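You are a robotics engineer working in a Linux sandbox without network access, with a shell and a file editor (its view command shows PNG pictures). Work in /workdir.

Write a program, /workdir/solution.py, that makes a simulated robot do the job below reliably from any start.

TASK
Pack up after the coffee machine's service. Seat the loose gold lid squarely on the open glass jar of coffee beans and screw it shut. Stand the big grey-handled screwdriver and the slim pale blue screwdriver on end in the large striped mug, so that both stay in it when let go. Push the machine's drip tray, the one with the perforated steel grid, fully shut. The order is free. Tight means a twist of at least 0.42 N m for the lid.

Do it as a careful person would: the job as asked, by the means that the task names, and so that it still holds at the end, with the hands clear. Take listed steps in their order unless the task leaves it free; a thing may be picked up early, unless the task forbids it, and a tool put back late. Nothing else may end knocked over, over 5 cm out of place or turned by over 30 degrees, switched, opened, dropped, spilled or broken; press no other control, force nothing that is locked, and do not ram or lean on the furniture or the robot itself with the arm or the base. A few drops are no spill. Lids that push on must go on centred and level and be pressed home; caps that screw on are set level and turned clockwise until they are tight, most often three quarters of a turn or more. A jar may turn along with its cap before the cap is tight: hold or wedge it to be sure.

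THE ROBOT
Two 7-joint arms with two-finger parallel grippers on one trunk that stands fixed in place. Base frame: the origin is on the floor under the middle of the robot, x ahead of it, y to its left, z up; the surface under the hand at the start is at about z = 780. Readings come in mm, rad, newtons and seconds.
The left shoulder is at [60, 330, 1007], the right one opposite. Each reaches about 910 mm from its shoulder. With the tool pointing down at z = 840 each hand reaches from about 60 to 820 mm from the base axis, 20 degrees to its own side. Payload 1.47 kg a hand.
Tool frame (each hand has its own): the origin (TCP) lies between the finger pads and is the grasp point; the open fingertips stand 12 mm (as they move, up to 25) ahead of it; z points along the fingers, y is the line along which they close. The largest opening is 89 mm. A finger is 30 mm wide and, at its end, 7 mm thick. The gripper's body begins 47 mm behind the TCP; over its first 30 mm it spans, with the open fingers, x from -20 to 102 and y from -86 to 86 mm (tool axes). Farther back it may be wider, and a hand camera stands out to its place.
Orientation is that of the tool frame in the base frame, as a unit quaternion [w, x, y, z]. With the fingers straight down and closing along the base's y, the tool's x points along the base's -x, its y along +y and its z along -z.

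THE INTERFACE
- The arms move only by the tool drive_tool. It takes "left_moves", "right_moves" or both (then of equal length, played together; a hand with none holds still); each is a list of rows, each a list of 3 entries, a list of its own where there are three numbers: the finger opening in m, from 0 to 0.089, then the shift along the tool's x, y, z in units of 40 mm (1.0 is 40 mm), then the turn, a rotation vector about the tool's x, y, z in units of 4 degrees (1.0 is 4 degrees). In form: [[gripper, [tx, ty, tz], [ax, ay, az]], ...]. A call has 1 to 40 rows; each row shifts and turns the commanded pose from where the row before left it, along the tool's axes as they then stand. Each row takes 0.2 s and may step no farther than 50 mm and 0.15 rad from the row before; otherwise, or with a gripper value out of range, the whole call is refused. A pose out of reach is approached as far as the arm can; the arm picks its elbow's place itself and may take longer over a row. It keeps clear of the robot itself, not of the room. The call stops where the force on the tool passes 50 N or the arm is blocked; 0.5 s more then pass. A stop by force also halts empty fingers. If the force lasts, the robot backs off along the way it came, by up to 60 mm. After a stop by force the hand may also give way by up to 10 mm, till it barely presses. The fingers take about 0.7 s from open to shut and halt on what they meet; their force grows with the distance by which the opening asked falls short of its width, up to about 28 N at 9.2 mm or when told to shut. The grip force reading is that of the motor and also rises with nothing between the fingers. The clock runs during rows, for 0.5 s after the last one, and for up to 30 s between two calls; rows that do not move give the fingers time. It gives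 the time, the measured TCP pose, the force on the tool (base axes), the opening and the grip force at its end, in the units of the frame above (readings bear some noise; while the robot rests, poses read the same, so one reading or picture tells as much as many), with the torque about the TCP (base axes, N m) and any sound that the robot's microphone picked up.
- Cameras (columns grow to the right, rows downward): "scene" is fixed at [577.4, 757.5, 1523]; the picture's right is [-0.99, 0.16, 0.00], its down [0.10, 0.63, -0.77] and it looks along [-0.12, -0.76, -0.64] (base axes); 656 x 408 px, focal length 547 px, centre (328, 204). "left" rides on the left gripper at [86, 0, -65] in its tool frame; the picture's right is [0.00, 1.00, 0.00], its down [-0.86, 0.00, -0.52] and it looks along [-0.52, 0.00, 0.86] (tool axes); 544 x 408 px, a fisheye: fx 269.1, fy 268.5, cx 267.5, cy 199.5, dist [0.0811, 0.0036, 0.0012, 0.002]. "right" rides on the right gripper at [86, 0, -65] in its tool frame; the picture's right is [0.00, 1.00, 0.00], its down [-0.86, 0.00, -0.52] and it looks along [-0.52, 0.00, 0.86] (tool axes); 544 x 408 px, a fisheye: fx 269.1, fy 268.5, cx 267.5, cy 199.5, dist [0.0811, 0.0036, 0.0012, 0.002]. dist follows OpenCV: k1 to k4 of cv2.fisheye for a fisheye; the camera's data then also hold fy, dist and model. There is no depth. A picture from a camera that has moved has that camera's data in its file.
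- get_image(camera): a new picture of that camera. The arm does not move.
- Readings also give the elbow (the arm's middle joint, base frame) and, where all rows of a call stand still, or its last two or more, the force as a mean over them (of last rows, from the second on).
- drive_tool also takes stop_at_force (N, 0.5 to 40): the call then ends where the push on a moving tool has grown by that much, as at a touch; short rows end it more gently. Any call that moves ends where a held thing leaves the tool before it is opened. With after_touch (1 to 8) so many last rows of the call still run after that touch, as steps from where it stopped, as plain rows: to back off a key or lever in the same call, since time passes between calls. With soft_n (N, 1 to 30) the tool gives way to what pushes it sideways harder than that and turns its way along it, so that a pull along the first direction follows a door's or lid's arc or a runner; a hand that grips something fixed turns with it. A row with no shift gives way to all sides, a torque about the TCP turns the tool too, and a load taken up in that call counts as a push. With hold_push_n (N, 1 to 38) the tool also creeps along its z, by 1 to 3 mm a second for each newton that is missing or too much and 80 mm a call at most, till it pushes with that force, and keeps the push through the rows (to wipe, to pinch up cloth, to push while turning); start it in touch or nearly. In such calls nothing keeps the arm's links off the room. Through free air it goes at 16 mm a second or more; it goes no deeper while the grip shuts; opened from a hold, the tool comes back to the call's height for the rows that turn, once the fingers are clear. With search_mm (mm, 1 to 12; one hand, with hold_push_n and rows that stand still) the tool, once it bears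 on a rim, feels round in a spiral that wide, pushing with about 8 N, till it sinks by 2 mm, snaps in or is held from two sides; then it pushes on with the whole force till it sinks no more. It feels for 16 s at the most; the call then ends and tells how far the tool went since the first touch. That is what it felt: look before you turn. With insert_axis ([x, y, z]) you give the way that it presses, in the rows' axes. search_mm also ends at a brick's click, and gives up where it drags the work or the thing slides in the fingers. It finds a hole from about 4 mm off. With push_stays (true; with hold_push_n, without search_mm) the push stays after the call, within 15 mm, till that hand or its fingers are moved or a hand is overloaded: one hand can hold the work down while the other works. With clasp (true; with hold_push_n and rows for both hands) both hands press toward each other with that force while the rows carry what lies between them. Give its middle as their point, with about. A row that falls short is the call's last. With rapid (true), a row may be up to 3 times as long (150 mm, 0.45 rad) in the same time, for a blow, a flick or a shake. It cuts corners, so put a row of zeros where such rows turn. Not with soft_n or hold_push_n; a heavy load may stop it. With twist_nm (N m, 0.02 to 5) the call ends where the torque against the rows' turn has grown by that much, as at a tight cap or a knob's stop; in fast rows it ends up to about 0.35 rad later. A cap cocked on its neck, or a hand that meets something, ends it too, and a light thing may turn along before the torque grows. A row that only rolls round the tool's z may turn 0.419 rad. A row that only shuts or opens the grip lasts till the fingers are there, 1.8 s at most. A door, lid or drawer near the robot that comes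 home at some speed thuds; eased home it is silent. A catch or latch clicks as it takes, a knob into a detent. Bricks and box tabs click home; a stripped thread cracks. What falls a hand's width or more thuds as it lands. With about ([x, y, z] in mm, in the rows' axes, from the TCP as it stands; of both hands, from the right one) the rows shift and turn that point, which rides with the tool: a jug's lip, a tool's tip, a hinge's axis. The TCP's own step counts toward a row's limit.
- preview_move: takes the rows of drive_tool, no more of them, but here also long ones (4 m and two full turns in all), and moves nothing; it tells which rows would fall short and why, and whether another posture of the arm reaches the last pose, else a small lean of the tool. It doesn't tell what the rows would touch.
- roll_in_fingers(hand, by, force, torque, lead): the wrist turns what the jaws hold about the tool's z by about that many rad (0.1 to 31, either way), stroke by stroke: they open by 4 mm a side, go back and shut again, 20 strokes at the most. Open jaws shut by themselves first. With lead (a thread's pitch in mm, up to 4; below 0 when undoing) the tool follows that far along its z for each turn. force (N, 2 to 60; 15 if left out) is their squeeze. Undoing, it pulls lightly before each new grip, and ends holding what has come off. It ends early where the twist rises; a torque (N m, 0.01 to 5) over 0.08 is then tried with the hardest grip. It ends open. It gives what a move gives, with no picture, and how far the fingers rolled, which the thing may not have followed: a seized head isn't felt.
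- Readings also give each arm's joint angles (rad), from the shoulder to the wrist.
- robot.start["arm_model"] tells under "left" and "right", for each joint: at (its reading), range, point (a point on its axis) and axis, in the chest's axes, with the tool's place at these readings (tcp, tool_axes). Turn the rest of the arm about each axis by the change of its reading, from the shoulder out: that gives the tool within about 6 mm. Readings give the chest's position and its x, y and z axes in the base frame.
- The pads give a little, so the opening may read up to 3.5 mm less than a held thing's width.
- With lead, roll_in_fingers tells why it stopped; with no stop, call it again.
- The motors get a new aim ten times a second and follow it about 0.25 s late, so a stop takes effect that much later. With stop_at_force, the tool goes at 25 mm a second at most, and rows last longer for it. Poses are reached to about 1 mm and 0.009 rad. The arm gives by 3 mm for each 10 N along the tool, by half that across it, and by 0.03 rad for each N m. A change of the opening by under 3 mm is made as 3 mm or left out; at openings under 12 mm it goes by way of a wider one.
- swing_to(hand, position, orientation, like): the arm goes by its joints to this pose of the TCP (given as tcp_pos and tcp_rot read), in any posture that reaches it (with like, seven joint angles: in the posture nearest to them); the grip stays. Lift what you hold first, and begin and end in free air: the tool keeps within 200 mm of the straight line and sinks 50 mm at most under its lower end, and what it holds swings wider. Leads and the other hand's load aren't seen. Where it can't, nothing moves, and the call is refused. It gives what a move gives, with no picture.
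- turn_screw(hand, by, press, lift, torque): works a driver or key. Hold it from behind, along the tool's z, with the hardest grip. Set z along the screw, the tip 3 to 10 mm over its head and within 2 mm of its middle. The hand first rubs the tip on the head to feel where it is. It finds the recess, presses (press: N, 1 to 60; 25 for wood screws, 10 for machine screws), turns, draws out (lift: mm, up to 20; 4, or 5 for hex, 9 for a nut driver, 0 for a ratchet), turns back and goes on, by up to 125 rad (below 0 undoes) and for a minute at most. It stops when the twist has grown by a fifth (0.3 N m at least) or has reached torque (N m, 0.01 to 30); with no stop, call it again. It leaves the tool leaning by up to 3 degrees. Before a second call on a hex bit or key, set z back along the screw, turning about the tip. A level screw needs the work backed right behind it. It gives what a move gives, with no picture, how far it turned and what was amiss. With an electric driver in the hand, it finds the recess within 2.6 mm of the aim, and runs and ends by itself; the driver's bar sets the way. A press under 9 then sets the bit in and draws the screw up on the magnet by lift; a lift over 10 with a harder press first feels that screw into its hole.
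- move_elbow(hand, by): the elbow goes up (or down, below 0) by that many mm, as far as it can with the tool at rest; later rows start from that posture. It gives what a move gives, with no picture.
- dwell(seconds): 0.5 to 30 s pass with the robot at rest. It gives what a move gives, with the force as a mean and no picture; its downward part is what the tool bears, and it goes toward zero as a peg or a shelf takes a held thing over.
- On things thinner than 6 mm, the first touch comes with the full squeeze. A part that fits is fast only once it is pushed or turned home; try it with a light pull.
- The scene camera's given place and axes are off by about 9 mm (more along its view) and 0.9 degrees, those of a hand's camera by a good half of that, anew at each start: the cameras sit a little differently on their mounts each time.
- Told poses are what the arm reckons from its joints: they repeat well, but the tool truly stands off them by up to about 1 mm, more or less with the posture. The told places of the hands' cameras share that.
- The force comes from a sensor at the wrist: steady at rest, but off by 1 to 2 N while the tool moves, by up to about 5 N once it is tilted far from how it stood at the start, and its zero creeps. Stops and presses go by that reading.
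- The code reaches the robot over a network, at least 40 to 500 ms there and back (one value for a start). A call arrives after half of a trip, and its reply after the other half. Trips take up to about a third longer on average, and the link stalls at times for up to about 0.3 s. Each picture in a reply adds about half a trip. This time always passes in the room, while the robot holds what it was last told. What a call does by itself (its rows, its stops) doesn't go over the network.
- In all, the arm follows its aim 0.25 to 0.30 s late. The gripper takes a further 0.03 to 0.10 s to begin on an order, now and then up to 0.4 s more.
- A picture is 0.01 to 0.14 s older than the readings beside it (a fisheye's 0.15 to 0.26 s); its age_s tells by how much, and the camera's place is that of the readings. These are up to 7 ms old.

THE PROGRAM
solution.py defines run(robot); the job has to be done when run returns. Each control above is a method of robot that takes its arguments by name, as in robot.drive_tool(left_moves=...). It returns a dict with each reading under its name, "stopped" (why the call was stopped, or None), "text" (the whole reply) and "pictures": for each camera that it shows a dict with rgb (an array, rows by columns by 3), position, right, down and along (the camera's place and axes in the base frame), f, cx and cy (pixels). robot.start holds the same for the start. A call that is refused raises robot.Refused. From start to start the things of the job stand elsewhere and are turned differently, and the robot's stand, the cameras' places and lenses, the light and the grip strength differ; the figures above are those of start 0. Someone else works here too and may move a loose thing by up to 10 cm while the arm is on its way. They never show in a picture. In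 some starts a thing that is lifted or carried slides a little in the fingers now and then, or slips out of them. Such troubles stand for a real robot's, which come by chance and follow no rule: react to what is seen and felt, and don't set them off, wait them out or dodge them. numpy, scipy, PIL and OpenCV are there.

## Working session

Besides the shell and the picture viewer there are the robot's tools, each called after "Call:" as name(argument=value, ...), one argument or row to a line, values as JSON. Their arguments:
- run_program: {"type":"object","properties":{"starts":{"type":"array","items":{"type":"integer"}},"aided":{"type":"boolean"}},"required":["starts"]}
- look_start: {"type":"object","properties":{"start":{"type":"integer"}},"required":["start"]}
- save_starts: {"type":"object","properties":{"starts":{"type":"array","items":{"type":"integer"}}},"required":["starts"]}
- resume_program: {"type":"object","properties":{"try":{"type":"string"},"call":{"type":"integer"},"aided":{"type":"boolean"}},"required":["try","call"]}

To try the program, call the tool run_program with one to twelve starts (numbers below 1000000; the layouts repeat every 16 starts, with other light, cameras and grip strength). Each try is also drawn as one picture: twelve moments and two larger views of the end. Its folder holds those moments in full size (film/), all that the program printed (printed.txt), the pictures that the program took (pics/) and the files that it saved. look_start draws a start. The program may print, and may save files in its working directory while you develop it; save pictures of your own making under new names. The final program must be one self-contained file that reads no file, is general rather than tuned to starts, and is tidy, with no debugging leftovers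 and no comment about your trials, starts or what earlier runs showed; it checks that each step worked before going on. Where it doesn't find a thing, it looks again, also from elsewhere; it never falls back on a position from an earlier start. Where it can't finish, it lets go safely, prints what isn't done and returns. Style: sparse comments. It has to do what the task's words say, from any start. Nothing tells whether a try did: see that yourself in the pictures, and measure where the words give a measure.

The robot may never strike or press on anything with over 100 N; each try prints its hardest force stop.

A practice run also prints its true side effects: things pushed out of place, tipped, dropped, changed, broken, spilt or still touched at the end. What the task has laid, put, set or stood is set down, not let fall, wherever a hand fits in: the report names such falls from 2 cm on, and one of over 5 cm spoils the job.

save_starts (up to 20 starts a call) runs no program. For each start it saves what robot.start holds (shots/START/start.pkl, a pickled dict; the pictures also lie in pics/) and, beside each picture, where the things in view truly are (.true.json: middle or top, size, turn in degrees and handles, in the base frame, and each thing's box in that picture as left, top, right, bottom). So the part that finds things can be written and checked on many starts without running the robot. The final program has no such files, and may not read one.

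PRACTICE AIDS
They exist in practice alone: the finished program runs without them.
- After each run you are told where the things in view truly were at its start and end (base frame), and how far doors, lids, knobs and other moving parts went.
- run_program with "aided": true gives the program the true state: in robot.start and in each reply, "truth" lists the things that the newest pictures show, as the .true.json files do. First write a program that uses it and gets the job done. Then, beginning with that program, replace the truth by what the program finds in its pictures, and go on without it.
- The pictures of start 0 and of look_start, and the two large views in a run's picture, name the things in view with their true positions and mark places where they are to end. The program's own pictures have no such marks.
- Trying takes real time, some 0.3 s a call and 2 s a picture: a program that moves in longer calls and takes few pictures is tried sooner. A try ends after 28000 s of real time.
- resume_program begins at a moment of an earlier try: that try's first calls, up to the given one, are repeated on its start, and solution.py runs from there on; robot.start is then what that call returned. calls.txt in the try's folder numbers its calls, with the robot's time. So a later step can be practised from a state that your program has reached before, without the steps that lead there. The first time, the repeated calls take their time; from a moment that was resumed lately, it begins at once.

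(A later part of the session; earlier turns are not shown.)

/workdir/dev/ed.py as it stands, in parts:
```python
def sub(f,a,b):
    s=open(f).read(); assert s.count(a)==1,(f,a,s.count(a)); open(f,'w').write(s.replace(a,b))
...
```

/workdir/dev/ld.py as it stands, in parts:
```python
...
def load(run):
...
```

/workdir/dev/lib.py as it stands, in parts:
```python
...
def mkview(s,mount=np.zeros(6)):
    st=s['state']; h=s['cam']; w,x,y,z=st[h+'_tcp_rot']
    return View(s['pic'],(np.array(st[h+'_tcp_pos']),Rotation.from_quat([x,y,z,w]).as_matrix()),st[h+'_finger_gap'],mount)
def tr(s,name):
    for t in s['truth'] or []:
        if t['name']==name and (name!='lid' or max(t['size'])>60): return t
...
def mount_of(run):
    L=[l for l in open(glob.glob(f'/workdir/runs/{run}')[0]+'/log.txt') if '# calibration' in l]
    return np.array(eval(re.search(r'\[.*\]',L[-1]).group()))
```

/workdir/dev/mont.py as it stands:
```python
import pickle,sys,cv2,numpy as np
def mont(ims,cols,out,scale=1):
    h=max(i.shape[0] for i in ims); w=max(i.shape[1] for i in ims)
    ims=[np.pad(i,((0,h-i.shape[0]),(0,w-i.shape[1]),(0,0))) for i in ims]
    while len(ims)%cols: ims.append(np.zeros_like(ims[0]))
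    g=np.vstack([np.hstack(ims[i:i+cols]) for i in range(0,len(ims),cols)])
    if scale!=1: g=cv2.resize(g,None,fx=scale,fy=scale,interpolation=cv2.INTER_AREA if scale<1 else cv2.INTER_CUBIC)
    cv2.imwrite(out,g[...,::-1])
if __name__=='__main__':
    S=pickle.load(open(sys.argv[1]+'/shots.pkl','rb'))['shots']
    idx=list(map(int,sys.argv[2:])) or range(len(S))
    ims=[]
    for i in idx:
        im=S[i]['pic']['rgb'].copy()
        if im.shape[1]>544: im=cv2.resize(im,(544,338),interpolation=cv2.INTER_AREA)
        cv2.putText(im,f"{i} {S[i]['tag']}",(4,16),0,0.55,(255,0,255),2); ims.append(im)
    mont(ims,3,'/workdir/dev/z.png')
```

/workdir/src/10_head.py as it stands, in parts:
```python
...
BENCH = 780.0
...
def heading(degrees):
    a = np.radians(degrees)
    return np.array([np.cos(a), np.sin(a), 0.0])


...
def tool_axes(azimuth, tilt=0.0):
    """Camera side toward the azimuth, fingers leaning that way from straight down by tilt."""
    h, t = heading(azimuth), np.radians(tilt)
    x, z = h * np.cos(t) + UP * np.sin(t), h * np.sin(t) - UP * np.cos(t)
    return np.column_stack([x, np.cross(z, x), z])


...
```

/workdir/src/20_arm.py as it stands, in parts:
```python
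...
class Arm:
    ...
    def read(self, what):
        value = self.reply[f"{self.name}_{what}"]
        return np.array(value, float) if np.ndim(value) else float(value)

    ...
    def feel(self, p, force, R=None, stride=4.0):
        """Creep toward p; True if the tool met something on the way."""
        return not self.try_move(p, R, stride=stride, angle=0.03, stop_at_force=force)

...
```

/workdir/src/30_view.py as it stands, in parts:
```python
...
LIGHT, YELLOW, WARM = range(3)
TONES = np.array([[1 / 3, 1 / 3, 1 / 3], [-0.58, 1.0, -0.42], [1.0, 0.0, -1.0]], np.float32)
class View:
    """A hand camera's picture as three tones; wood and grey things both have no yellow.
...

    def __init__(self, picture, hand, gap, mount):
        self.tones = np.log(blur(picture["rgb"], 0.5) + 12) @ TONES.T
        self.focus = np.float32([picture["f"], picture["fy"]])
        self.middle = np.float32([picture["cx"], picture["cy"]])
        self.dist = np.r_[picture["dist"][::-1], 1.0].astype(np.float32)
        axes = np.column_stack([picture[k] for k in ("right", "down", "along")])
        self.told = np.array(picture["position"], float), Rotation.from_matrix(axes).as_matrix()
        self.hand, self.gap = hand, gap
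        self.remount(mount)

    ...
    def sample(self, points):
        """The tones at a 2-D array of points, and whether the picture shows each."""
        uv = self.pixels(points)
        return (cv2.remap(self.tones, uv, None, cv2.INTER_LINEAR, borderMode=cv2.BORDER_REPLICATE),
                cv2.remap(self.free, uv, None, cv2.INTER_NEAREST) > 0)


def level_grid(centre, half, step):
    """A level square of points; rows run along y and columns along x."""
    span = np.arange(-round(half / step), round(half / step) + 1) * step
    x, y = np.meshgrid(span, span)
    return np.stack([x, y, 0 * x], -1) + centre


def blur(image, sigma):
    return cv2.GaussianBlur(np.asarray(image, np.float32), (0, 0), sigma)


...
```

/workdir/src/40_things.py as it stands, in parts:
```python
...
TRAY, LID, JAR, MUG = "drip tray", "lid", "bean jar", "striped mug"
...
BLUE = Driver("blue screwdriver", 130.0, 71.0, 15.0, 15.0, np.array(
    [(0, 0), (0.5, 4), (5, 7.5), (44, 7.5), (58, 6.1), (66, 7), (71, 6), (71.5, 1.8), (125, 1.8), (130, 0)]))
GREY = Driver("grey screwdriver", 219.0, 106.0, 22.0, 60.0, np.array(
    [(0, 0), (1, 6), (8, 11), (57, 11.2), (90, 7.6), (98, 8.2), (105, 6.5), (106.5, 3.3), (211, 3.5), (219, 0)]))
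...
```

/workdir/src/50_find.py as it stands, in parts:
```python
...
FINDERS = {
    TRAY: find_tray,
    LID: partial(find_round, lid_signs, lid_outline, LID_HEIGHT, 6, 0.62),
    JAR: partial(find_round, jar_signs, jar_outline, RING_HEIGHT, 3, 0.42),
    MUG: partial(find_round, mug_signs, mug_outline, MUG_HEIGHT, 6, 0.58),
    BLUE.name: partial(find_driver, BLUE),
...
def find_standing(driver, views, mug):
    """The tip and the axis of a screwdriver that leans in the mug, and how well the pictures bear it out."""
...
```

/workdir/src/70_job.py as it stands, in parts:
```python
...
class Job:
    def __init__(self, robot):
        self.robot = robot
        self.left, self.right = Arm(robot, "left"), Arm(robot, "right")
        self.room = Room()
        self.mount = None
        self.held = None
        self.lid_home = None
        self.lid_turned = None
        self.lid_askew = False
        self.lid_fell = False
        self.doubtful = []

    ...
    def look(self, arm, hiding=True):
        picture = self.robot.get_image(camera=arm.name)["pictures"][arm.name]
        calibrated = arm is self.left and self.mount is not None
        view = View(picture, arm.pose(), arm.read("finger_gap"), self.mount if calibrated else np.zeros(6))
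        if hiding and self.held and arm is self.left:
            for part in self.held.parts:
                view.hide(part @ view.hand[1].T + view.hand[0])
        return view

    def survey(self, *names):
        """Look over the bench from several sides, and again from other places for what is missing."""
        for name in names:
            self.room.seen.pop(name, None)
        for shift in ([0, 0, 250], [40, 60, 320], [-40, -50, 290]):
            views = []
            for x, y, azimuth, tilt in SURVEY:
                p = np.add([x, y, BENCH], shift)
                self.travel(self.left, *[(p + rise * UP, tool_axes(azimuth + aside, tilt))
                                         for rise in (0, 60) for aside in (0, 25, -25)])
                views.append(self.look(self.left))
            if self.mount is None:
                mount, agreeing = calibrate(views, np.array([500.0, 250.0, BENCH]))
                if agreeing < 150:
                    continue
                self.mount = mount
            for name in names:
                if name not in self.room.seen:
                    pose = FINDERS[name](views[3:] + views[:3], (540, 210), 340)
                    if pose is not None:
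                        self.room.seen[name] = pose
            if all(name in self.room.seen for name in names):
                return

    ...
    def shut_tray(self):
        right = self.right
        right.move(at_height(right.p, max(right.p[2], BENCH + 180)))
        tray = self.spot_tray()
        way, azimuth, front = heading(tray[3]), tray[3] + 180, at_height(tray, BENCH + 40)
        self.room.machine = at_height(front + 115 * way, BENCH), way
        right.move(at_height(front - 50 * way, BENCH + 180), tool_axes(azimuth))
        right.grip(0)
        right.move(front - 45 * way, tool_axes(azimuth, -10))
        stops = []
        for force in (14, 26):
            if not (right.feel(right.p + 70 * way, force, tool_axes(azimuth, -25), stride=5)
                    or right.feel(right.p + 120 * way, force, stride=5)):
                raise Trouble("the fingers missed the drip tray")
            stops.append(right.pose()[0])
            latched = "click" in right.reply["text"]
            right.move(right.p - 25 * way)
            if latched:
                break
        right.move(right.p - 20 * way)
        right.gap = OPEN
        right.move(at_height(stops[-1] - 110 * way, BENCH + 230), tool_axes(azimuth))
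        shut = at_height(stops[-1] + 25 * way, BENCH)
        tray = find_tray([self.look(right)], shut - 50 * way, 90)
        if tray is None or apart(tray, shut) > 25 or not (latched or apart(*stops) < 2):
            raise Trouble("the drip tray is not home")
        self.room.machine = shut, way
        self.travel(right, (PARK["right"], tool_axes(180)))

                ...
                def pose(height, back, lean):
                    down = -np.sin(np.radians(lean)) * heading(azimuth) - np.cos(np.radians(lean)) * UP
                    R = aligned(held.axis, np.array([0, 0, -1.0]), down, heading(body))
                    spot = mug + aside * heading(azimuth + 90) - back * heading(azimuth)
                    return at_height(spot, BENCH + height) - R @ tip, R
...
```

```bash
cd /workdir && python3 dev/sm.py 020 | cut -c1-260; echo; grep -n -i "stop" runs/020_start419/log.txt | cut -c1-260 | head -20
```

```text
== 020_start411 surveys 1 cal [' 0.46 1122']
   lid:.97,1.0,1.0,.84,.73 jar:.69,.78 mug:.83,.83,.79,.81,.74 tray:1.0,.9 blue:.93,.86,.82 grey:.64,.74,.75
   seat ['-0.41'] turn ['262.21 0.65'] floor ['1.64', '3.35'] stand ['0.67', '0.7', '0.66']
== 020_start412 surveys 4 cal [' 0.53 1191']
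   lid:1.0,1.0,1.0,.99,1.0 jar:.76,.81 mug:.77,.74,.71,.73,.63,.6 tray:.99,.95 blue:.9,.86,.86 grey:.67,.78,.74,.3,.3,.3,.3,.3,.09,.09,.09,.09,.09,.32,.32,.32,.32,.32
   seat ['-1.36'] turn ['262.04 0.64'] floor ['0.43', '2.75'] stand ['0.54', '0.46', '0.39', '0.39', '0.36']
   slide lid [[0.7, 0.5, 13.3], [0.6, 0.3, 6.5], [0.6, 0.3, 6.5], [0.9, 0.2, 6.0]]
   slide blue [[35.4, -2.2, 48.1], [35.7, -2.5, 48.0], [35.9, -0.1, 47.3], [35.5, 0.9, 47.5], [34.8, 0.2, 47.3]]
== 020_start413 surveys 1 cal [' 0.32 1300']
   lid:.99,1.0,1.0,.98,1.0 jar:.85,.87 mug:.83,.85,.75,.78,.7 tray:.98,.93 blue:.89,.84,.85 grey:.41,.57,.76,.72
   seat ['-0.02'] turn ['264.55 0.67'] floor ['1.7', '2.66'] stand ['0.7', '0.83', '0.67']
   slide grey [[39.5, 2.0, 46.1], [38.6, 2.2, 47.0], [37.9, -0.6, 46.9], [37.1, -0.7, 47.5], [38.1, -1.0, 46.3]]
== 020_start414 surveys 1 cal [' 0.35 1311']
   lid:.97,1.0,1.0,.99,.99 jar:.77,.85 mug:.86,.82,.75,.79,.68 tray:1.0,.82 blue:.84,.76,.81 grey:.75,.77,.67
   seat ['0.02'] turn ['261.63 0.65'] floor ['-0.07', '2.28'] stand ['0.67', '0.68', '0.68']
== 020_start415 surveys 1 cal [' 0.25 1231']
   lid:.96,1.0,1.0,.93,.92 jar:.78,.85 mug:.81,.8,.71,.82,.72 tray:1.0,.93 blue:.9,.82,.9 grey:.75,.75,.74
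   seat ['-0.43'] turn ['261.84 0.67'] floor ['2.26', '3.95'] stand ['0.45', '0.66', '0.62']
== 020_start416 surveys 1 cal [' 0.36 1267']
   lid:.95,1.0,1.0,.96,.95 jar:.78,.78 mug:.85,.84,.76,.82,.7 tray:.86,.83 blue:.9,.85,.9 grey:.74,.77,.72
   seat ['0.06'] turn ['262.84 0.62'] floor ['1.47', '3.1'] stand ['0.71', '0.8', '0.74']
== 020_start417 surveys 1 cal [' 0.2 1314']
   lid:.95,1.0,1.0,.84,.79 jar:.66,.76 mug:.83,.84,.79,.8,.74 tray:1.0,.95 blue:.86,.81,.8 grey:.54,.7,.73
   seat ['-0.33'] turn ['261.8 0.64'] floor ['0.91', '3.5'] stand ['0.64', '0.67', '0.64']
== 020_start418 surveys 1 cal [' 0.37 1312']
   lid:.93,1.0,1.0,.95,.95 jar:.75,.82 mug:.86,.82,.75,.78,.72 tray:1.0,.92 blue:.91,.87,.91 grey:.85,.81,.72
   seat ['-0.5'] turn ['261.92 0.63'] floor ['0.57', '2.89'] stand ['0.69', '0.85', '0.72']
== 020_start419 surveys 1 cal [' 0.22 1313']
   lid:.98,1.0,1.0,.93,.9 jar:.58,.93 mug:.84,.83,.79,.8,.72 tray:.95,.94 blue:.9,.79,.82 grey:.72,.75,.66
   seat ['0.06'] turn ['262.1 0.64'] floor ['1.6', '3.21'] stand ['0.69', '0.8', '0.62']
== 020_start420 surveys 15 cal [' 0.22 1256']
   lid:.98,1.0,1.0,.96,.95 jar:.7,.93 mug:.69,.62,.66,.6,.65,.62,.59 tray:.97,.93 blue:.18,.18,.18,.18,.18,.0,.09,.1,.1,.1,.32,.32,.32,.32,.32,.0,.25,.25,.25,.25,.0,.06,.07,.07,.1,.33,.33,.33,.33,.33,.0,.26,.26,.26,.26,.0,.0,.07,.07,.09,.82,.89,.93,.0,.12,.18,
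   seat ['0.07'] turn ['262.77 0.65'] floor ['2.68', '3.46'] stand ['0.27', '0.3', '0.3', '0.4', '0.3', '0.39']
   !    # TROUBLE the blue screwdriver is now .. here to be seen
   !    # joints [2.09, -1.4, -0.76, 1.71, -1 .. .29, 2.38, 2.22] [2.89, -1.82, -0.32, 2.08, -1.14, 2.79, -1.26] [2.56, -1.68, -0.53, 2.12, -1.1, 2.5, -1.47]
   !    # joints [1.98, 1.26, -2.38, 2.22, 0. .. 83, 1.87, 2.63] [2.99, 0.45, -2.62, 2.11, 0.14, 1.46, -1.26] [2.64, 0.57, -2.38, 2.1, 0.3, 1.5, -1.42]

14:8 17.8 shut_tray/feel r [433.3, -197.8, 819.7] F [-1.6, 0.3, -0.6] T [-0.01, -0.03, -0.02] gap 0.0 22.4 e -301 j7 -2.019 heard: click stops so far: 1, the hardest at 50 N stopped in row 16 (right hand): the force on the tool passed its limit at 50 N (the re
15:9 19.2 shut_tray r [407.6, -198.1, 820.3] F [0.0, -0.1, -0.1] T [0.02, -0.01, -0.01] gap 0.0 22.7 e -296 j7 -2.105 stops so far: 1, the hardest at 50 N
16:10 20.7 shut_tray r [388.2, -198.0, 819.8] F [-0.1, -0.1, -0.2] T [0.02, -0.02, 0.01] gap 0.0 23.1 e -298 j7 -2.131 stops so far: 1, the hardest at 50 N
17:11 23.1 shut_tray r [323.0, -197.5, 1009.7] F [0.1, 0.1, 0.0] T [-0.01, 0.01, 0.0] gap 88.8 0.1 e -398 j7 -2.646 stops so far: 1, the hardest at 50 N
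20:13 25.5 shut_tray/travel r [340.1, -130.5, 1060.0] F [0.1, 0.1, -0.3] T [-0.01, 0.01, 0.0] gap 88.8 0.1 e -373 j7 -2.541 stops so far: 1, the hardest at 50 N
21:14 27.3 survey/travel l [400.0, 260.3, 1030.5] F [-0.3, -0.2, 0.2] T [0.01, -0.04, -0.01] gap 88.8 0.0 e 455 j7 -2.601 stops so far: 1, the hardest at 50 N
23:16 31.6 survey/travel l [419.6, 220.0, 1029.9] F [0.0, 0.2, 0.3] T [-0.04, 0.0, 0.0] gap 88.8 0.0 e 371 j7 -1.121 stops so far: 1, the hardest at 50 N
25:18 36.0 survey/travel l [520.3, 239.8, 1029.9] F [-0.4, -0.9, -0.4] T [0.07, -0.06, 0.03] gap 88.8 0.0 e 353 j7 0.37 stops so far: 1, the hardest at 50 N
27:20 38.4 survey/travel l [640.3, 199.8, 1030.1] F [-0.5, -1.0, -0.4] T [0.08, -0.08, 0.04] gap 88.8 0.1 e 311 j7 0.396 stops so far: 1, the hardest at 50 N
29:22 42.5 survey/travel l [449.7, 329.9, 1030.2] F [0.2, -0.2, 0.1] T [0.02, 0.04, 0.01] gap 88.8 0.0 e 344 j7 1.506 stops so far: 1, the hardest at 50 N
37:24 53.8 take_lid/sight/travel l [332.0, 171.3, 979.5] F [0.2, 0.1, 0.1] T [-0.02, 0.02, 0.0] gap 88.8 0.2 e 344 j7 2.66 stops so far: 1, the hardest at 50 N
40:26 56.3 close_jar/fetch_lid/take_lid l [332.0, 171.5, 850.0] F [0.0, 0.1, 0.4] T [-0.01, 0.0, 0.0] gap 88.8 0.1 e 325 j7 2.665 stops so far: 1, the hardest at 50 N
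43:28 58.2 take_lid/lift_lid/settle l [331.9, 171.1, 816.4] F [0.1, 0.1, 0.1] T [-0.03, 0.02, 0.0] gap 88.8 0.1 e 317 j7 2.683 stops so far: 1, the hardest at 50 N
44:29 60.2 take_lid/lift_lid/feel l [331.9, 171.3, 800.6] F [0.1, -0.1, 0.2] T [0.01, 0.01, 0.0] gap 88.8 0.2 e 313 j7 2.697 stops so far: 1, the hardest at 50 N
45:30 61.8 take_lid/lift_lid/grip l [332.0, 171.2, 801.0] F [-0.1, -0.1, 0.1] T [0.02, -0.02, 0.01] gap 70.3 27.8 e 313 j7 2.704 stops so far: 1, the hardest at 50 N
49:32 64.1 fetch_lid/take_lid/lift_lid l [331.8, 171.1, 825.7] F [-0.2, -0.2, 0.0] T [0.03, -0.02, 0.0] gap 70.3 27.7 e 319 j7 2.681 stops so far: 1, the hardest at 50 N
50:33 66.5 fetch_lid/take_lid/lift_lid l [331.4, 170.8, 955.6] F [-0.1, 0.2, -0.1] T [-0.02, -0.02, -0.01] gap 70.3 27.8 e 342 j7 2.663 stops so far: 1, the hardest at 50 N
51:34 69.3 seat_lid/sight/travel l [449.6, 389.4, 955.1] F [-0.2, 0.2, 0.0] T [-0.03, -0.02, 0.0] gap 70.3 27.6 e 334 j7 2.142 stops so far: 1, the hardest at 50 N
58:37 72.0 close_jar/seat_lid l [416.6, 428.9, 940.0] F [0.1, 0.3, -0.3] T [-0.04, 0.01, 0.01] gap 70.3 27.5 e 339 j7 2.063 stops so far: 1, the hardest at 50 N
59:38 73.4 close_jar/seat_lid/settle l [417.0, 428.6, 927.9] F [0.0, 0.3, 0.0] T [-0.05, 0.01, 0.01] gap 70.3 27.4 e 339 j7 2.061 stops so far: 1, the hardest at 50 N
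```

```bash
cd /workdir && cat dev/ld.py dev/lib.py dev/ed.py; ls dev runs/020_start420
```

```text
import pickle,glob,cv2,numpy as np,sys
sys.path.insert(0,'/workdir/dev')
from mont import mont
def load(run):
    d=glob.glob(f'/workdir/runs/{run}')[0]
    S=pickle.load(open(d+'/shots.pkl','rb'))['shots']
    F=[f for f in sorted(glob.glob(d+'/pics/*.png'),key=lambda f:int(f.split('/')[-1].split('_')[0])) if '/000_' not in f]
    for s,f in zip(S,F[len(F)-len(S):]):
        assert s['cam'] in f.split('/')[-1]
        s['file']=f
        if s['pic']['rgb'] is None: s['pic']['rgb']=cv2.imread(f)[...,::-1].copy()
    return S
def label(im,t):
    im=np.ascontiguousarray(im); cv2.putText(im,str(t),(4,16),0,0.5,(255,0,255),2); return im
if __name__=='__main__':
    S=load(sys.argv[1]); idx=list(map(int,sys.argv[2:]))
    if not idx:
        for i,s in enumerate(S): print(i,s['n'],s['cam'],s['tag'])
    else:
        ims=[]
        for i in idx:
            im=S[i]['pic']['rgb'].copy()
            if im.shape[1]>544: im=cv2.resize(im,(544,338),interpolation=cv2.INTER_AREA)
            ims.append(label(im,f"{i} {S[i]['tag']}"))
        mont(ims,3,'/workdir/dev/z.png')
import sys,glob,time; sys.path.insert(0,'/workdir/dev')
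from ld import *
for f in sorted(glob.glob('/workdir/src/[1-7]*.py')): exec(compile(open(f).read(),f,'exec'))
np.set_printoptions(precision=2,suppress=True,linewidth=160)
def mkview(s,mount=np.zeros(6)):
    st=s['state']; h=s['cam']; w,x,y,z=st[h+'_tcp_rot']
    return View(s['pic'],(np.array(st[h+'_tcp_pos']),Rotation.from_quat([x,y,z,w]).as_matrix()),st[h+'_finger_gap'],mount)
def tr(s,name):
    for t in s['truth'] or []:
        if t['name']==name and (name!='lid' or max(t['size'])>60): return t
def u8(a): return np.clip(a,0,255).astype(np.uint8)
def dbg(*a): pass
import re
def mount_of(run):
    L=[l for l in open(glob.glob(f'/workdir/runs/{run}')[0]+'/log.txt') if '# calibration' in l]
    return np.array(eval(re.search(r'\[.*\]',L[-1]).group()))
def sub(f,a,b):
    s=open(f).read(); assert s.count(a)==1,(f,a,s.count(a)); open(f,'w').write(s.replace(a,b))
def between(f,a,b,new):
    s=open(f).read(); i=s.index(a); j=s.index(b,i) if b else len(s); open(f,'w').write(s[:i]+new+s[j:])
H,A,V,T,F,R,J,D=['/workdir/src/'+n+'.py' for n in ('10_head','20_arm','30_view','40_things','50_find','60_room','70_job','90_debug')]
dev:
aided.py
base.py
calib_all.py
cam.py
ed.py
exp1.py
exp2.py
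exp3.py
exp4.py
exp5.py
exp6.py
kin.py
layouts.py
ld.py
lg.sh
lib.py
m_left0.png
m_left1.png
m_right0.png
m_right1.png
m_scene0.png
m_scene1.png
mont.py
mounts.pkl
mv.py
sm.py
summ.py
t.py
t2.py
t3.py
t4.py
t5.py
t6.py
t7.py
z.png
z2.png

runs/020_start420:
calls.txt
film
film.png
log.txt
pics
printed.txt
shots.pkl
solution.py
```

```bash
cd /workdir && sed -n 1,15p runs/020_start419/log.txt | cut -c1-520; grep -h "shut_tray/feel" runs/0{19,20}*/log.txt | cut -c1-330 | awk '{print}' | grep click | sed 's/T \[.*heard/heard/' | cut -c1-230
```

```text
1 1.1 shut_tray r [384.7, -72.7, 1189.2] F [0.1, 0.0, 0.1] T [0.0, 0.01, 0.0] gap 88.8 0.0 e -322 j7 -2.47
2 3.3 shut_tray/spot_tray r [339.6, -189.9, 1060.0] F [-0.1, 0.3, 0.0] T [-0.04, -0.02, -0.01] gap 88.8 0.0 e -399 j7 -2.616
3 pic 0 right shut_tray/spot_tray
   @ first bean jar [416.0, 428.0, 839.0] -69.0
   @ first grey screwdriver [749.0, 170.0, 791.0] -178.0
   @ first striped mug [536.0, -9.0, 825.0] -149.0
   @ first blue screwdriver [638.0, 144.0, 787.0] -172.0
   @ first lid [330.0, 170.0, 787.0] 180.0
   # tray [339.75, -198.25, 814.0, 0.0] 0.95
4 6.0 shut_tray r [289.6, -197.7, 959.8] F [0.0, 0.2, 0.3] T [-0.03, -0.01, 0.0] gap 88.8 0.0 e -424 j7 -2.564
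5 7.8 shut_tray/grip r [289.8, -197.7, 960.0] F [-0.1, 0.1, 0.3] T [-0.01, -0.02, 0.01] gap 0.0 22.9 e -424 j7 -2.564
6 9.8 shut_tray r [294.8, -197.8, 820.1] F [0.1, 0.2, 0.0] T [-0.02, 0.01, 0.0] gap 0.0 22.7 e -385 j7 -2.436
7 13.9 shut_tray/feel r [364.5, -197.2, 819.7] F [-1.2, 0.1, 0.0] T [-0.05, 0.04, -0.04] gap 0.0 22.0 e -307 j7 -2.114
8 17.8 shut_tray/feel r [433.3, -197.8, 819.7] F [-1.6, 0.3, -0.6] T [-0.01, -0.03, -0.02] gap 0.0 22.4 e -301 j7 -2.019 heard: click stops so far: 1, the hardest at 50 N stopped in row 16 (right hand): the force on the tool passed its limit at 50 N (the readings are from after th
9 19.2 shut_tray r [407.6, -198.1, 820.3] F [0.0, -0.1, -0.1] T [0.02, -0.01, -0.01] gap 0.0 22.7 e -296 j7 -2.105 stops so far: 1, the hardest at 50 N
8 16.4 shut_tray/feel r [483.7, -243.4, 821.7] F [-2.4, 0.0, 1.0] heard: click stopped in row 16 (right hand): the force on the tool changed by as much as was asked; the commanded pose now 
8 16.7 shut_tray/feel r [483.4, -197.1, 819.4] F [-0.9, -0.3, -0.7] heard: click stopped in row 17 (right hand): the force on the tool changed by as much as was asked; the commanded pose now 
8 16.7 shut_tray/feel r [533.5, -203.9, 820.2] F [-1.3, -0.5, 0.4] heard: click stopped in row 18 (right hand): the force on the tool changed by as much as was asked; the commanded pose now 
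8 18.1 shut_tray/feel r [483.4, -255.4, 820.3] F [-2.0, -0.3, 0.7] heard: click stopped in row 16 (right hand): the force on the tool changed by as much as was asked; the commanded pose now 
8 17.0 shut_tray/feel r [483.5, -244.6, 821.2] F [-0.7, -0.7, 0.8] heard: click stopped in row 17 (right hand): the force on the tool changed by as much as was asked; the commanded pose now 
8 17.3 shut_tray/feel r [483.5, -214.3, 819.1] F [-3.2, 0.4, 0.4] heard: click stopped in row 15 (right hand): the force on the tool changed by as much as was asked; the commanded pose now 
8 16.0 shut_tray/feel r [534.3, -198.3, 820.6] F [-2.3, -0.6, -0.3] heard: click stopped in row 18 (right hand): the force on the tool changed by as much as was asked; the commanded pose now 
8 16.2 shut_tray/feel r [483.0, -251.8, 820.1] F [-3.8, -0.4, 0.9] heard: click stopped in row 18 (right hand): the force on the tool changed by as much as was asked; the commanded pose now 
8 18.5 shut_tray/feel r [433.5, -193.6, 819.1] F [-2.3, -0.4, 1.0] heard: click stopped in row 16 (right hand): the force on the tool changed by as much as was asked; the commanded pose now 
8 16.2 shut_tray/feel r [483.3, -200.1, 819.2] F [-1.2, 0.0, -0.2] heard: click stopped in row 17 (right hand): the force on the tool changed by as much as was asked; the commanded pose now 
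8 17.8 shut_tray/feel r [533.1, -205.2, 820.5] F [-2.1, -0.1, 0.4] heard: click stopped in row 18 (right hand): the force on the tool changed by as much as was asked; the commanded pose now 
8 16.3 shut_tray/feel r [483.2, -244.5, 819.9] F [-1.3, -0.3, 0.1] heard: click stopped in row 16 (right hand): the force on the tool changed by as much as was asked; the commanded pose now 
8 19.1 shut_tray/feel r [483.0, -246.1, 819.2] F [-2.6, 0.0, 0.2] heard: click stopped in row 18 (right hand): the force on the tool changed by as much as was asked; the commanded pose now 
8 17.9 shut_tray/feel r [484.2, -203.8, 819.8] F [-1.8, -0.2, 0.8] heard: click stopped in row 17 (right hand): the force on the tool changed by as much as was asked; the commanded pose now 
8 16.7 shut_tray/feel r [533.6, -197.8, 820.1] F [-2.4, -0.6, 0.4] heard: click stopped in row 17 (right hand): the force on the tool changed by as much as was asked; the commanded pose now 
8 17.1 shut_tray/feel r [483.2, -246.3, 819.0] F [-1.1, 0.3, 0.5] heard: click stopped in row 16 (right hand): the force on the tool changed by as much as was asked; the commanded pose now 
8 17.8 shut_tray/feel r [433.3, -197.8, 819.7] F [-1.6, 0.3, -0.6] heard: click stops so far: 1, the hardest at 50 N stopped in row 16 (right hand): the force on the tool passed its limit at 50 N (the readings are from after th
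8 16.8 shut_tray/feel r [433.8, -150.1, 818.9] F [-2.5, 0.4, 0.6] heard: click stopped in row 16 (right hand): the force on the tool changed by as much as was asked; the commanded pose now 
```

```bash
cd /workdir && python3 dev/ld.py 020_start420 | head -12; python3 dev/ld.py 020_start420 | grep -v survey; python3 dev/ld.py 020_start420 4 5 6
```

```text
0 3 right shut_tray/spot_tray
1 12 right shut_tray
2 15 left survey
3 17 left survey
4 19 left survey
5 21 left survey
6 23 left survey
7 25 left survey
8 27 left survey
9 29 left survey
10 31 left survey
11 33 left survey
0 3 right shut_tray/spot_tray
1 12 right shut_tray
17 45 left fetch_lid/take_lid/sight
18 47 left fetch_lid/take_lid/confirm
19 51 left fetch_lid/take_lid/lift_lid
20 55 left close_jar/seat_lid/sight
21 56 left close_jar/seat_lid/lid_in_hand
22 60 left seat_lid/seated/lid_in_hand
23 63 left close_jar/screw_lid/lid_on_jar
24 69 left close_jar/screw_lid/lid_on_jar
55 163 left stand_driver/take_driver/sight
56 166 left stand_driver/take_driver/confirm
57 170 left stand_driver/take_driver
58 173 left stand_driver/take_driver
59 175 left stand_driver/sight
60 180 left stand_driver
61 184 left stand_driver
62 190 left stand_driver/inspect_mug
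63 193 left stand_driver/inspect_mug
64 195 left stand_driver/inspect_mug
65 198 left stand_driver/inspect_mug
81 230 left stand_driver/take_driver/sight
82 233 left stand_driver/take_driver/confirm
83 237 left stand_driver/take_driver
84 240 left stand_driver/take_driver
85 242 left stand_driver/sight
86 244 left stand_driver
87 248 left stand_driver
88 253 left stand_driver/inspect_mug
89 256 left stand_driver/inspect_mug
90 258 left stand_driver/inspect_mug
91 261 left stand_driver/inspect_mug
```

View /workdir/dev/z.png

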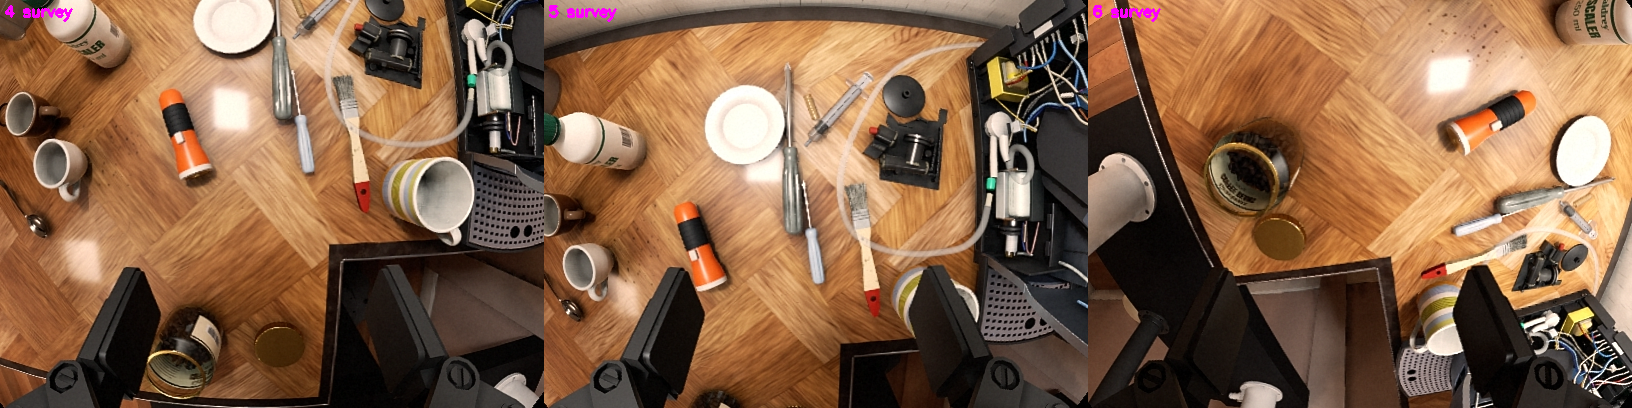

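```bash
cd /workdir/dev && cat > t8.py <<'E'
from lib import *
for d in sorted(glob.glob('/workdir/runs/01[59]_*')+glob.glob('/workdir/runs/020_*')):
    run=d.split('/')[-1]
    S=load(run); m=mount_of(run)
    sv=[s for s in S if s['tag']=='survey'][:5]
    V=[mkview(s,m) for s in sv]
    grid=level_grid(np.array([560.,260.,BENCH]),150,4)
    wood=np.median(np.vstack([t[sh] for t,sh in (v.sample(grid) for v in V)]),axis=0)
    out=[]
    for drv in (BLUE,GREY):
        t=tr(sv[3],drv.name); ax=heading(t['yaw']+180); butt=np.array(t['centre'])-ax*drv.length/2
        pts=(butt+np.linspace(8,drv.neck-15,20)[:,None]*ax)[None]
        out.append(np.median(np.vstack([V[k].sample(pts)[0][0] for k in (2,3)]),axis=0))
    allp=np.concatenate([v.tones[v.free>0] for v in V])
    fin=np.median(np.concatenate([v.tones[300:380,395:420].reshape(-1,3) for v in V]),axis=0)
    br=allp[(allp[:,0]>4.7)&(allp[:,0]<5.35)]
    print(run[4:],'wood',wood,'blue',out[0],'grey',out[1],'fin',fin,'p',np.percentile(br[:,2],[2,5]))
E
python3 t8.py
```

```text
start100 wood [5.05 0.   0.49] blue [ 5.43  0.02 -0.15] grey [ 5.2   0.03 -0.06] fin [ 3.41 -0.02  0.17] p [-0.06 -0.01]
start101 wood [ 4.9  -0.01  0.61] blue [ 5.32  0.01 -0.12] grey [ 5.    0.04 -0.02] fin [ 3.11 -0.03  0.17] p [-0.01  0.05]
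start102 wood [ 5.02 -0.01  0.47] blue [ 5.36  0.01 -0.12] grey [ 5.22  0.02 -0.04] fin [ 3.12 -0.02  0.11] p [-0.03  0.01]
start103 wood [4.97 0.01 0.55] blue [ 5.45  0.02 -0.16] grey [ 5.18  0.05 -0.06] fin [ 3.23 -0.02  0.22] p [-0.05  0.01]
start104 wood [ 5.03 -0.03  0.42] blue [ 5.5  -0.   -0.14] grey [ 5.37 -0.   -0.08] fin [ 3.37 -0.05  0.11] p [-0.09 -0.05]
start105 wood [5.01 0.01 0.63] blue [ 5.55  0.02 -0.06] grey [5.36 0.04 0.02] fin [ 3.21 -0.02  0.25] p [0.03 0.09]
start106 wood [4.73 0.   0.59] blue [ 5.26  0.02 -0.15] grey [ 5.    0.05 -0.06] fin [ 2.92 -0.01  0.1 ] p [-0.05 -0.02]
start107 wood [5.03 0.   0.47] blue [ 5.42  0.02 -0.19] grey [ 5.18  0.04 -0.11] fin [ 3.26 -0.01  0.07] p [-0.1  -0.04]
start210 wood [ 4.82 -0.    0.51] blue [ 5.29  0.01 -0.17] grey [ 5.    0.04 -0.1 ] fin [ 3.23 -0.01  0.07] p [-0.08 -0.03]
start300 wood [ 4.89 -0.02  0.56] blue [ 5.34 -0.   -0.1 ] grey [ 5.19  0.02 -0.03] fin [ 3.39 -0.03  0.07] p [-0.02  0.02]
start301 wood [4.81 0.   0.55] blue [ 5.4   0.02 -0.19] grey [ 5.05  0.06 -0.13] fin [ 3.09 -0.01  0.13] p [-0.1  -0.03]
start302 wood [4.84 0.   0.59] blue [ 5.36  0.02 -0.13] grey [ 4.97  0.05 -0.05] fin [ 3.06 -0.03  0.17] p [-0.04  0.03]
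start303 wood [ 4.94 -0.    0.52] blue [ 5.46  0.02 -0.17] grey [ 5.17  0.04 -0.09] fin [ 3.11 -0.    0.05] p [-0.07 -0.  ]
start304 wood [ 4.81 -0.01  0.62] blue [ 5.39  0.01 -0.12] grey [ 5.03  0.04 -0.04] fin [ 3.05 -0.01  0.11] p [-0.04  0.02]
start305 wood [ 4.85 -0.01  0.71] blue [ 5.45  0.01 -0.02] grey [5.21 0.03 0.06] fin [ 3.07 -0.03  0.21] p [0.07 0.13]
start306 wood [4.88 0.01 0.58] blue [ 5.37  0.03 -0.14] grey [ 5.13  0.05 -0.05] fin [3.26 0.   0.13] p [-0.03  0.04]
start411 wood [5.04 0.   0.56] blue [ 5.49  0.02 -0.14] grey [ 5.3   0.04 -0.04] fin [ 3.33 -0.02  0.2 ] p [-0.02  0.04]
start412 wood [ 4.78 -0.02  0.67] blue [ 5.27 -0.01 -0.05] grey [4.95 0.02 0.04] fin [ 3.   -0.04  0.23] p [0.05 0.09]
start413 wood [ 4.84 -0.01  0.59] blue [ 5.36  0.01 -0.12] grey [ 5.12  0.02 -0.05] fin [ 3.11 -0.04  0.16] p [-0.04  0.02]
start414 wood [4.78 0.   0.54] blue [ 5.27  0.03 -0.19] grey [ 4.92  0.05 -0.11] fin [ 2.96 -0.01  0.05] p [-0.1  -0.05]
start415 wood [ 5.02 -0.01  0.63] blue [ 5.52  0.   -0.06] grey [5.19 0.03 0.02] fin [ 3.38 -0.04  0.28] p [0.04 0.12]
start416 wood [4.89 0.   0.59] blue [ 5.37  0.02 -0.1 ] grey [ 5.18  0.03 -0.02] fin [ 3.26 -0.02  0.18] p [-0.02  0.02]
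start417 wood [4.86 0.   0.58] blue [ 5.43  0.02 -0.12] grey [ 5.2   0.04 -0.06] fin [ 3.16 -0.01  0.08] p [-0.04  0.01]
start418 wood [4.85 0.01 0.59] blue [ 5.43  0.03 -0.16] grey [ 5.01  0.06 -0.08] fin [ 3.12 -0.01  0.17] p [-0.06  0.02]
start419 wood [ 4.96 -0.03  0.53] blue [ 5.4   0.   -0.14] grey [ 5.21  0.02 -0.07] fin [ 3.28 -0.05  0.13] p [-0.07 -0.02]
start420 wood [ 5.01 -0.03  0.65] blue [ 5.42 -0.01  0.01] grey [5.31 0.01 0.09] fin [ 3.34 -0.05  0.31] p [0.1  0.14]
```

```bash
cd /workdir/dev && python3 - <<'E'
from ed import *
sub(V,'''def level_grid(''','''def colour_cast(views):
    """The camera's tint, from the yellow in the wood and the warmth of the coolest bright things."""
    tones = np.vstack([view.tones[view.free > 0] for view in views])
    bright = tones[np.abs(tones[:, LIGHT] - 5.0) < 0.35]
    return np.float32([0.0, np.median(bright[:, YELLOW]), np.percentile(bright[:, WARM], 2) + 0.05])


def level_grid(''')
E
cat > t9.py <<'E'
from lib import *
import sys
LOG=[]
def dbg(*a): LOG.append(a)
for d in sorted(sum([glob.glob('/workdir/runs/'+g) for g in sys.argv[1:]],[])):
    run=d.split('/')[-1]
    S=load(run); m=mount_of(run)
    sv=[s for s in S if s['tag']=='survey'][:5]
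    cast=colour_cast([mkview(s,m) for s in sv])
    T={}
    for s in S:
        for t in s['truth'] or []: T.setdefault(t['name'],t)
    res=[]
    for c in (0*cast,cast):
        def mk(s):
            v=mkview(s,m); v.tones-=c; return v
        V=[mk(s) for s in sv]; out=[]
        for n in (LID,JAR,MUG,BLUE.name,GREY.name):
            LOG.clear(); p=FINDERS[n](V[3:]+V[:3],(540,210),340)
            out.append(LOG[-1][3] if LOG[-1][0]=='round' else LOG[-1][2])
        groups=[]
        for i,s in enumerate(S):
            if s['tag'].endswith('inspect_mug'):
                if not S[i-1]['tag'].endswith('inspect_mug'): groups.append([])
                groups[-1].append(s)
        for g,drs in zip(groups,((BLUE,),(BLUE,GREY))):
            W=[mk(s) for s in g[:2]]
            LOG.clear(); mug=FINDERS[MUG](W,tr(g[0],MUG)['centre'],130); out.append(LOG[-1][3])
            if mug is None: continue
            for dr in drs:
                b,a,v=find_standing(dr,W,mug); out.append(v)
        res.append(np.array(out))
    print(run[4:],cast[1:],'\n   ',res[0],'\n   ',res[1],flush=True)
E
(python3 t9.py '020_*41[1-5]' '019_*30[05]' > /tmp/a.txt 2>&1 &  python3 t9.py '020_*420' '020_*41[6-9]' '015_*10[457]' > /tmp/b.txt 2>&1; wait); cat /tmp/a.txt /tmp/b.txt
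```

```text
Traceback (most recent call last):
  File "/workdir/dev/t9.py", line 20, in <module>
    out.append(LOG[-1][3] if LOG[-1][0]=='round' else LOG[-1][2])
                             ~~~^^^^
IndexError: list index out of range
Traceback (most recent call last):
  File "/workdir/dev/t9.py", line 20, in <module>
    out.append(LOG[-1][3] if LOG[-1][0]=='round' else LOG[-1][2])
                             ~~~^^^^
IndexError: list index out of range
```

```bash
cd /workdir/dev && sed -i 's/^def dbg(\*a): pass/LOG=[]\ndef dbg(*a): LOG.append(a)/' lib.py && sed -i '/^LOG=\[\]/d;/^def dbg/d' t9.py && (python3 t9.py '020_*41[1-5]' '019_*30[05]' > /tmp/a.txt 2>&1 &  python3 t9.py '020_*420' '020_*41[6-9]' '015_*10[457]' > /tmp/b.txt 2>&1; wait); cat /tmp/a.txt /tmp/b.txt
```

```text
start300 [-0.02  0.03] 
    [1.   0.79 0.87 0.89 0.68 0.76 0.68 0.68 0.71 0.52] 
    [1.   0.8  0.86 0.89 0.7  0.76 0.68 0.68 0.72 0.64]
start305 [-0.01  0.12] 
    [0.97 0.62 0.77 0.15 0.68 0.73 0.39 0.68 0.49 0.56] 
    [0.97 0.63 0.82 0.9  0.69 0.8  0.62 0.74 0.71 0.62]
start411 [0.01 0.02] 
    [0.97 0.69 0.83 0.93 0.78 0.79 0.67 0.73 0.7  0.66] 
    [0.98 0.7  0.83 0.93 0.77 0.79 0.68 0.74 0.71 0.66]
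start412 [-0.02  0.1 ] 
    [1.   0.76 0.77 0.9  0.67 0.71 0.54 0.63 0.46 0.39] 
    [0.99 0.76 0.85 0.9  0.53 0.78 0.7  0.7  0.55 0.66]
start413 [-0.01  0.01] 
    [0.99 0.85 0.83 0.89 0.67 0.75 0.7  0.7  0.83 0.67] 
    [0.99 0.84 0.83 0.89 0.57 0.76 0.7  0.71 0.83 0.68]
start414 [ 0.   -0.05] 
    [0.97 0.77 0.86 0.84 0.72 0.75 0.67 0.68 0.68 0.68] 
    [0.97 0.77 0.86 0.85 0.74 0.75 0.67 0.69 0.68 0.68]
start415 [-0.01  0.09] 
    [0.96 0.77 0.81 0.9  0.75 0.72 0.45 0.72 0.66 0.62] 
    [0.96 0.77 0.82 0.9  0.72 0.71 0.67 0.74 0.79 0.65]
start104 [-0.03 -0.04] 
    [0.96 0.46 0.85 0.73 0.47 0.71 0.68 0.71 0.73 0.52] 
    [0.98 0.45 0.87 0.72 0.48 0.76 0.68 0.75 0.71 0.63]
start105 [0.01 0.07] 
    [0.99 0.79 0.83 0.9  0.69 0.78 0.66 0.69 0.72 0.63] 
    [1.   0.82 0.84 0.86 0.69 0.78 0.72 0.7  0.75 0.66]
start107 [ 0.   -0.05] 
    [0.98 0.65 0.82 0.83 0.72 0.79 0.66 0.72 0.73 0.62] 
    [0.98 0.65 0.83 0.8  0.72 0.78 0.66 0.71 0.71 0.62]
start416 [0.01 0.03] 
    [0.95 0.78 0.85 0.89 0.73 0.76 0.71 0.7  0.8  0.74] 
    [0.95 0.79 0.84 0.89 0.75 0.76 0.71 0.7  0.81 0.74]
start417 [0.01 0.01] 
    [0.95 0.66 0.83 0.86 0.53 0.79 0.64 0.74 0.66 0.64] 
    [0.96 0.67 0.83 0.86 0.64 0.79 0.64 0.73 0.66 0.64]
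start418 [ 0.01 -0.01] 
    [0.93 0.75 0.86 0.91 0.85 0.75 0.69 0.72 0.85 0.72] 
    [0.96 0.78 0.86 0.91 0.83 0.76 0.69 0.72 0.85 0.72]
start419 [-0.03 -0.02] 
    [0.98 0.59 0.84 0.91 0.72 0.79 0.69 0.72 0.8  0.62] 
    [0.98 0.69 0.85 0.91 0.79 0.79 0.66 0.72 0.79 0.68]
start420 [-0.02  0.15] 
    [0.98 0.7  0.69 0.18 0.52 0.66 0.27 0.62 0.3  0.4 ] 
    [0.98 0.7  0.85 0.97 0.63 0.78 0.67 0.73 0.69 0.64]
```

```bash
cd /workdir/dev && python3 - <<'E'
from ed import *
sub(V,'''    def __init__(self, picture, hand, gap, mount):
        self.tones = np.log(blur(picture["rgb"], 0.5) + 12) @ TONES.T
''','''    def __init__(self, picture, hand, gap, mount=np.zeros(6), cast=0.0):
        self.tones = np.log(blur(picture["rgb"], 0.5) + 12) @ TONES.T - cast
''')
sub(J,'''        self.mount = None
''','''        self.tuning = ()
''')
sub(J,'''        calibrated = arm is self.left and self.mount is not None
        view = View(picture, arm.pose(), arm.read("finger_gap"), self.mount if calibrated else np.zeros(6))
''','''        view = View(picture, arm.pose(), arm.read("finger_gap"), *(self.tuning if arm is self.left else ()))
''')
sub(J,'''            if self.mount is None:
''','''            if not self.tuning:
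''')
sub(J,'''                self.mount = mount
''','''                cast = colour_cast(views)
                self.tuning = mount, cast
                dbg("cast", cast)
                for view in views:
                    view.tones -= cast
''')
sub(J,'''            if not (right.feel(right.p + 70 * way, force, tool_axes(azimuth, -25), stride=5)
                    or right.feel(right.p + 120 * way, force, stride=5)):''','''            if not (right.feel(right.p + 70 * way, force, tool_axes(azimuth, -25), stride=2.5)
                    or right.feel(right.p + 120 * way, force, stride=2.5)):''')
E
grep -n "mount" ../src/70_job.py; python3 - <<'E'
import re,glob
for f in sorted(glob.glob('/workdir/runs/0*/log.txt')):
    L=[l.strip() for l in open(f) if '@ moved' in l]
    big=[]
    for l in L:
        m=re.match(r'@ moved (.*?) (\[.*?\]) -> (\[.*?\])',l)
        a,b=eval(m.group(2)),eval(m.group(3))
        if abs(a[2]-b[2])<3 and ((a[0]-b[0])**2+(a[1]-b[1])**2)**.5>12: big.append(l)
    if big: print(f,big[:3])
E
```

```text
108:                mount, agreeing = calibrate(views, np.array([500.0, 250.0, BENCH]))
112:                self.tuning = mount, cast
/workdir/runs/011_start12/log.txt ['@ moved drip grid [460.0, -199.0, 813.0] -> [575.0, -199.0, 813.0] 180.0 0', '@ moved grounds box [590.0, -224.0, 833.0] -> [705.0, -224.0, 833.0] 180.0 0', '@ moved espresso cup [630.0, 450.0, 808.0] -> [710.0, 500.0, 808.0] -90.0 0']
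/workdir/runs/011_start13/log.txt ['@ moved drip grid [510.0, -199.0, 813.0] -> [625.0, -199.0, 813.0] 180.0 0', '@ moved espresso cup [680.0, 450.0, 808.0] -> [760.0, 500.0, 808.0] -90.0 0', '@ moved espresso cup [760.0, 500.0, 808.0] -> [680.0, 450.0, 808.0] -160.0 0']
/workdir/runs/011_start14/log.txt ['@ moved drip grid [460.0, -249.0, 813.0] -> [575.0, -249.0, 813.0] 180.0 0', '@ moved espresso cup [630.0, 400.0, 808.0] -> [710.0, 450.0, 808.0] -90.0 0', '@ moved espresso cup [710.0, 450.0, 808.0] -> [630.0, 400.0, 808.0] -160.0 0']
/workdir/runs/011_start15/log.txt ['@ moved drip grid [460.0, -249.0, 813.0] -> [575.0, -249.0, 813.0] 180.0 0', '@ moved grounds box [590.0, -274.0, 833.0] -> [705.0, -274.0, 833.0] 180.0 0', '@ moved espresso cup [630.0, 400.0, 808.0] -> [710.0, 450.0, 808.0] -90.0 0']
/workdir/runs/011_start4/log.txt ['@ moved drip grid [410.0, -149.0, 813.0] -> [525.0, -149.0, 813.0] 180.0 0', '@ moved espresso cup [580.0, 500.0, 808.0] -> [660.0, 550.0, 808.0] -90.0 0', '@ moved espresso cup [660.0, 550.0, 808.0] -> [580.0, 500.0, 808.0] -160.0 0']
/workdir/runs/011_start7/log.txt ['@ moved drip grid [410.0, -199.0, 813.0] -> [525.0, -199.0, 813.0] 180.0 0', '@ moved grounds box [540.0, -224.0, 833.0] -> [655.0, -224.0, 833.0] 180.0 0']
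/workdir/runs/011_start8/log.txt ['@ moved drip grid [460.0, -149.0, 813.0] -> [575.0, -149.0, 813.0] 180.0 0', '@ moved espresso cup [630.0, 500.0, 808.0] -> [710.0, 550.0, 808.0] -90.0 0', '@ moved espresso cup [710.0, 550.0, 808.0] -> [630.0, 500.0, 808.0] -160.0 0']
/workdir/runs/011_start9/log.txt ['@ moved drip grid [460.0, -199.0, 813.0] -> [575.0, -199.0, 813.0] 180.0 0', '@ moved grounds box [590.0, -224.0, 833.0] -> [705.0, -224.0, 833.0] 180.0 0', '@ moved espresso cup [630.0, 450.0, 808.0] -> [710.0, 500.0, 808.0] -90.0 0']
```

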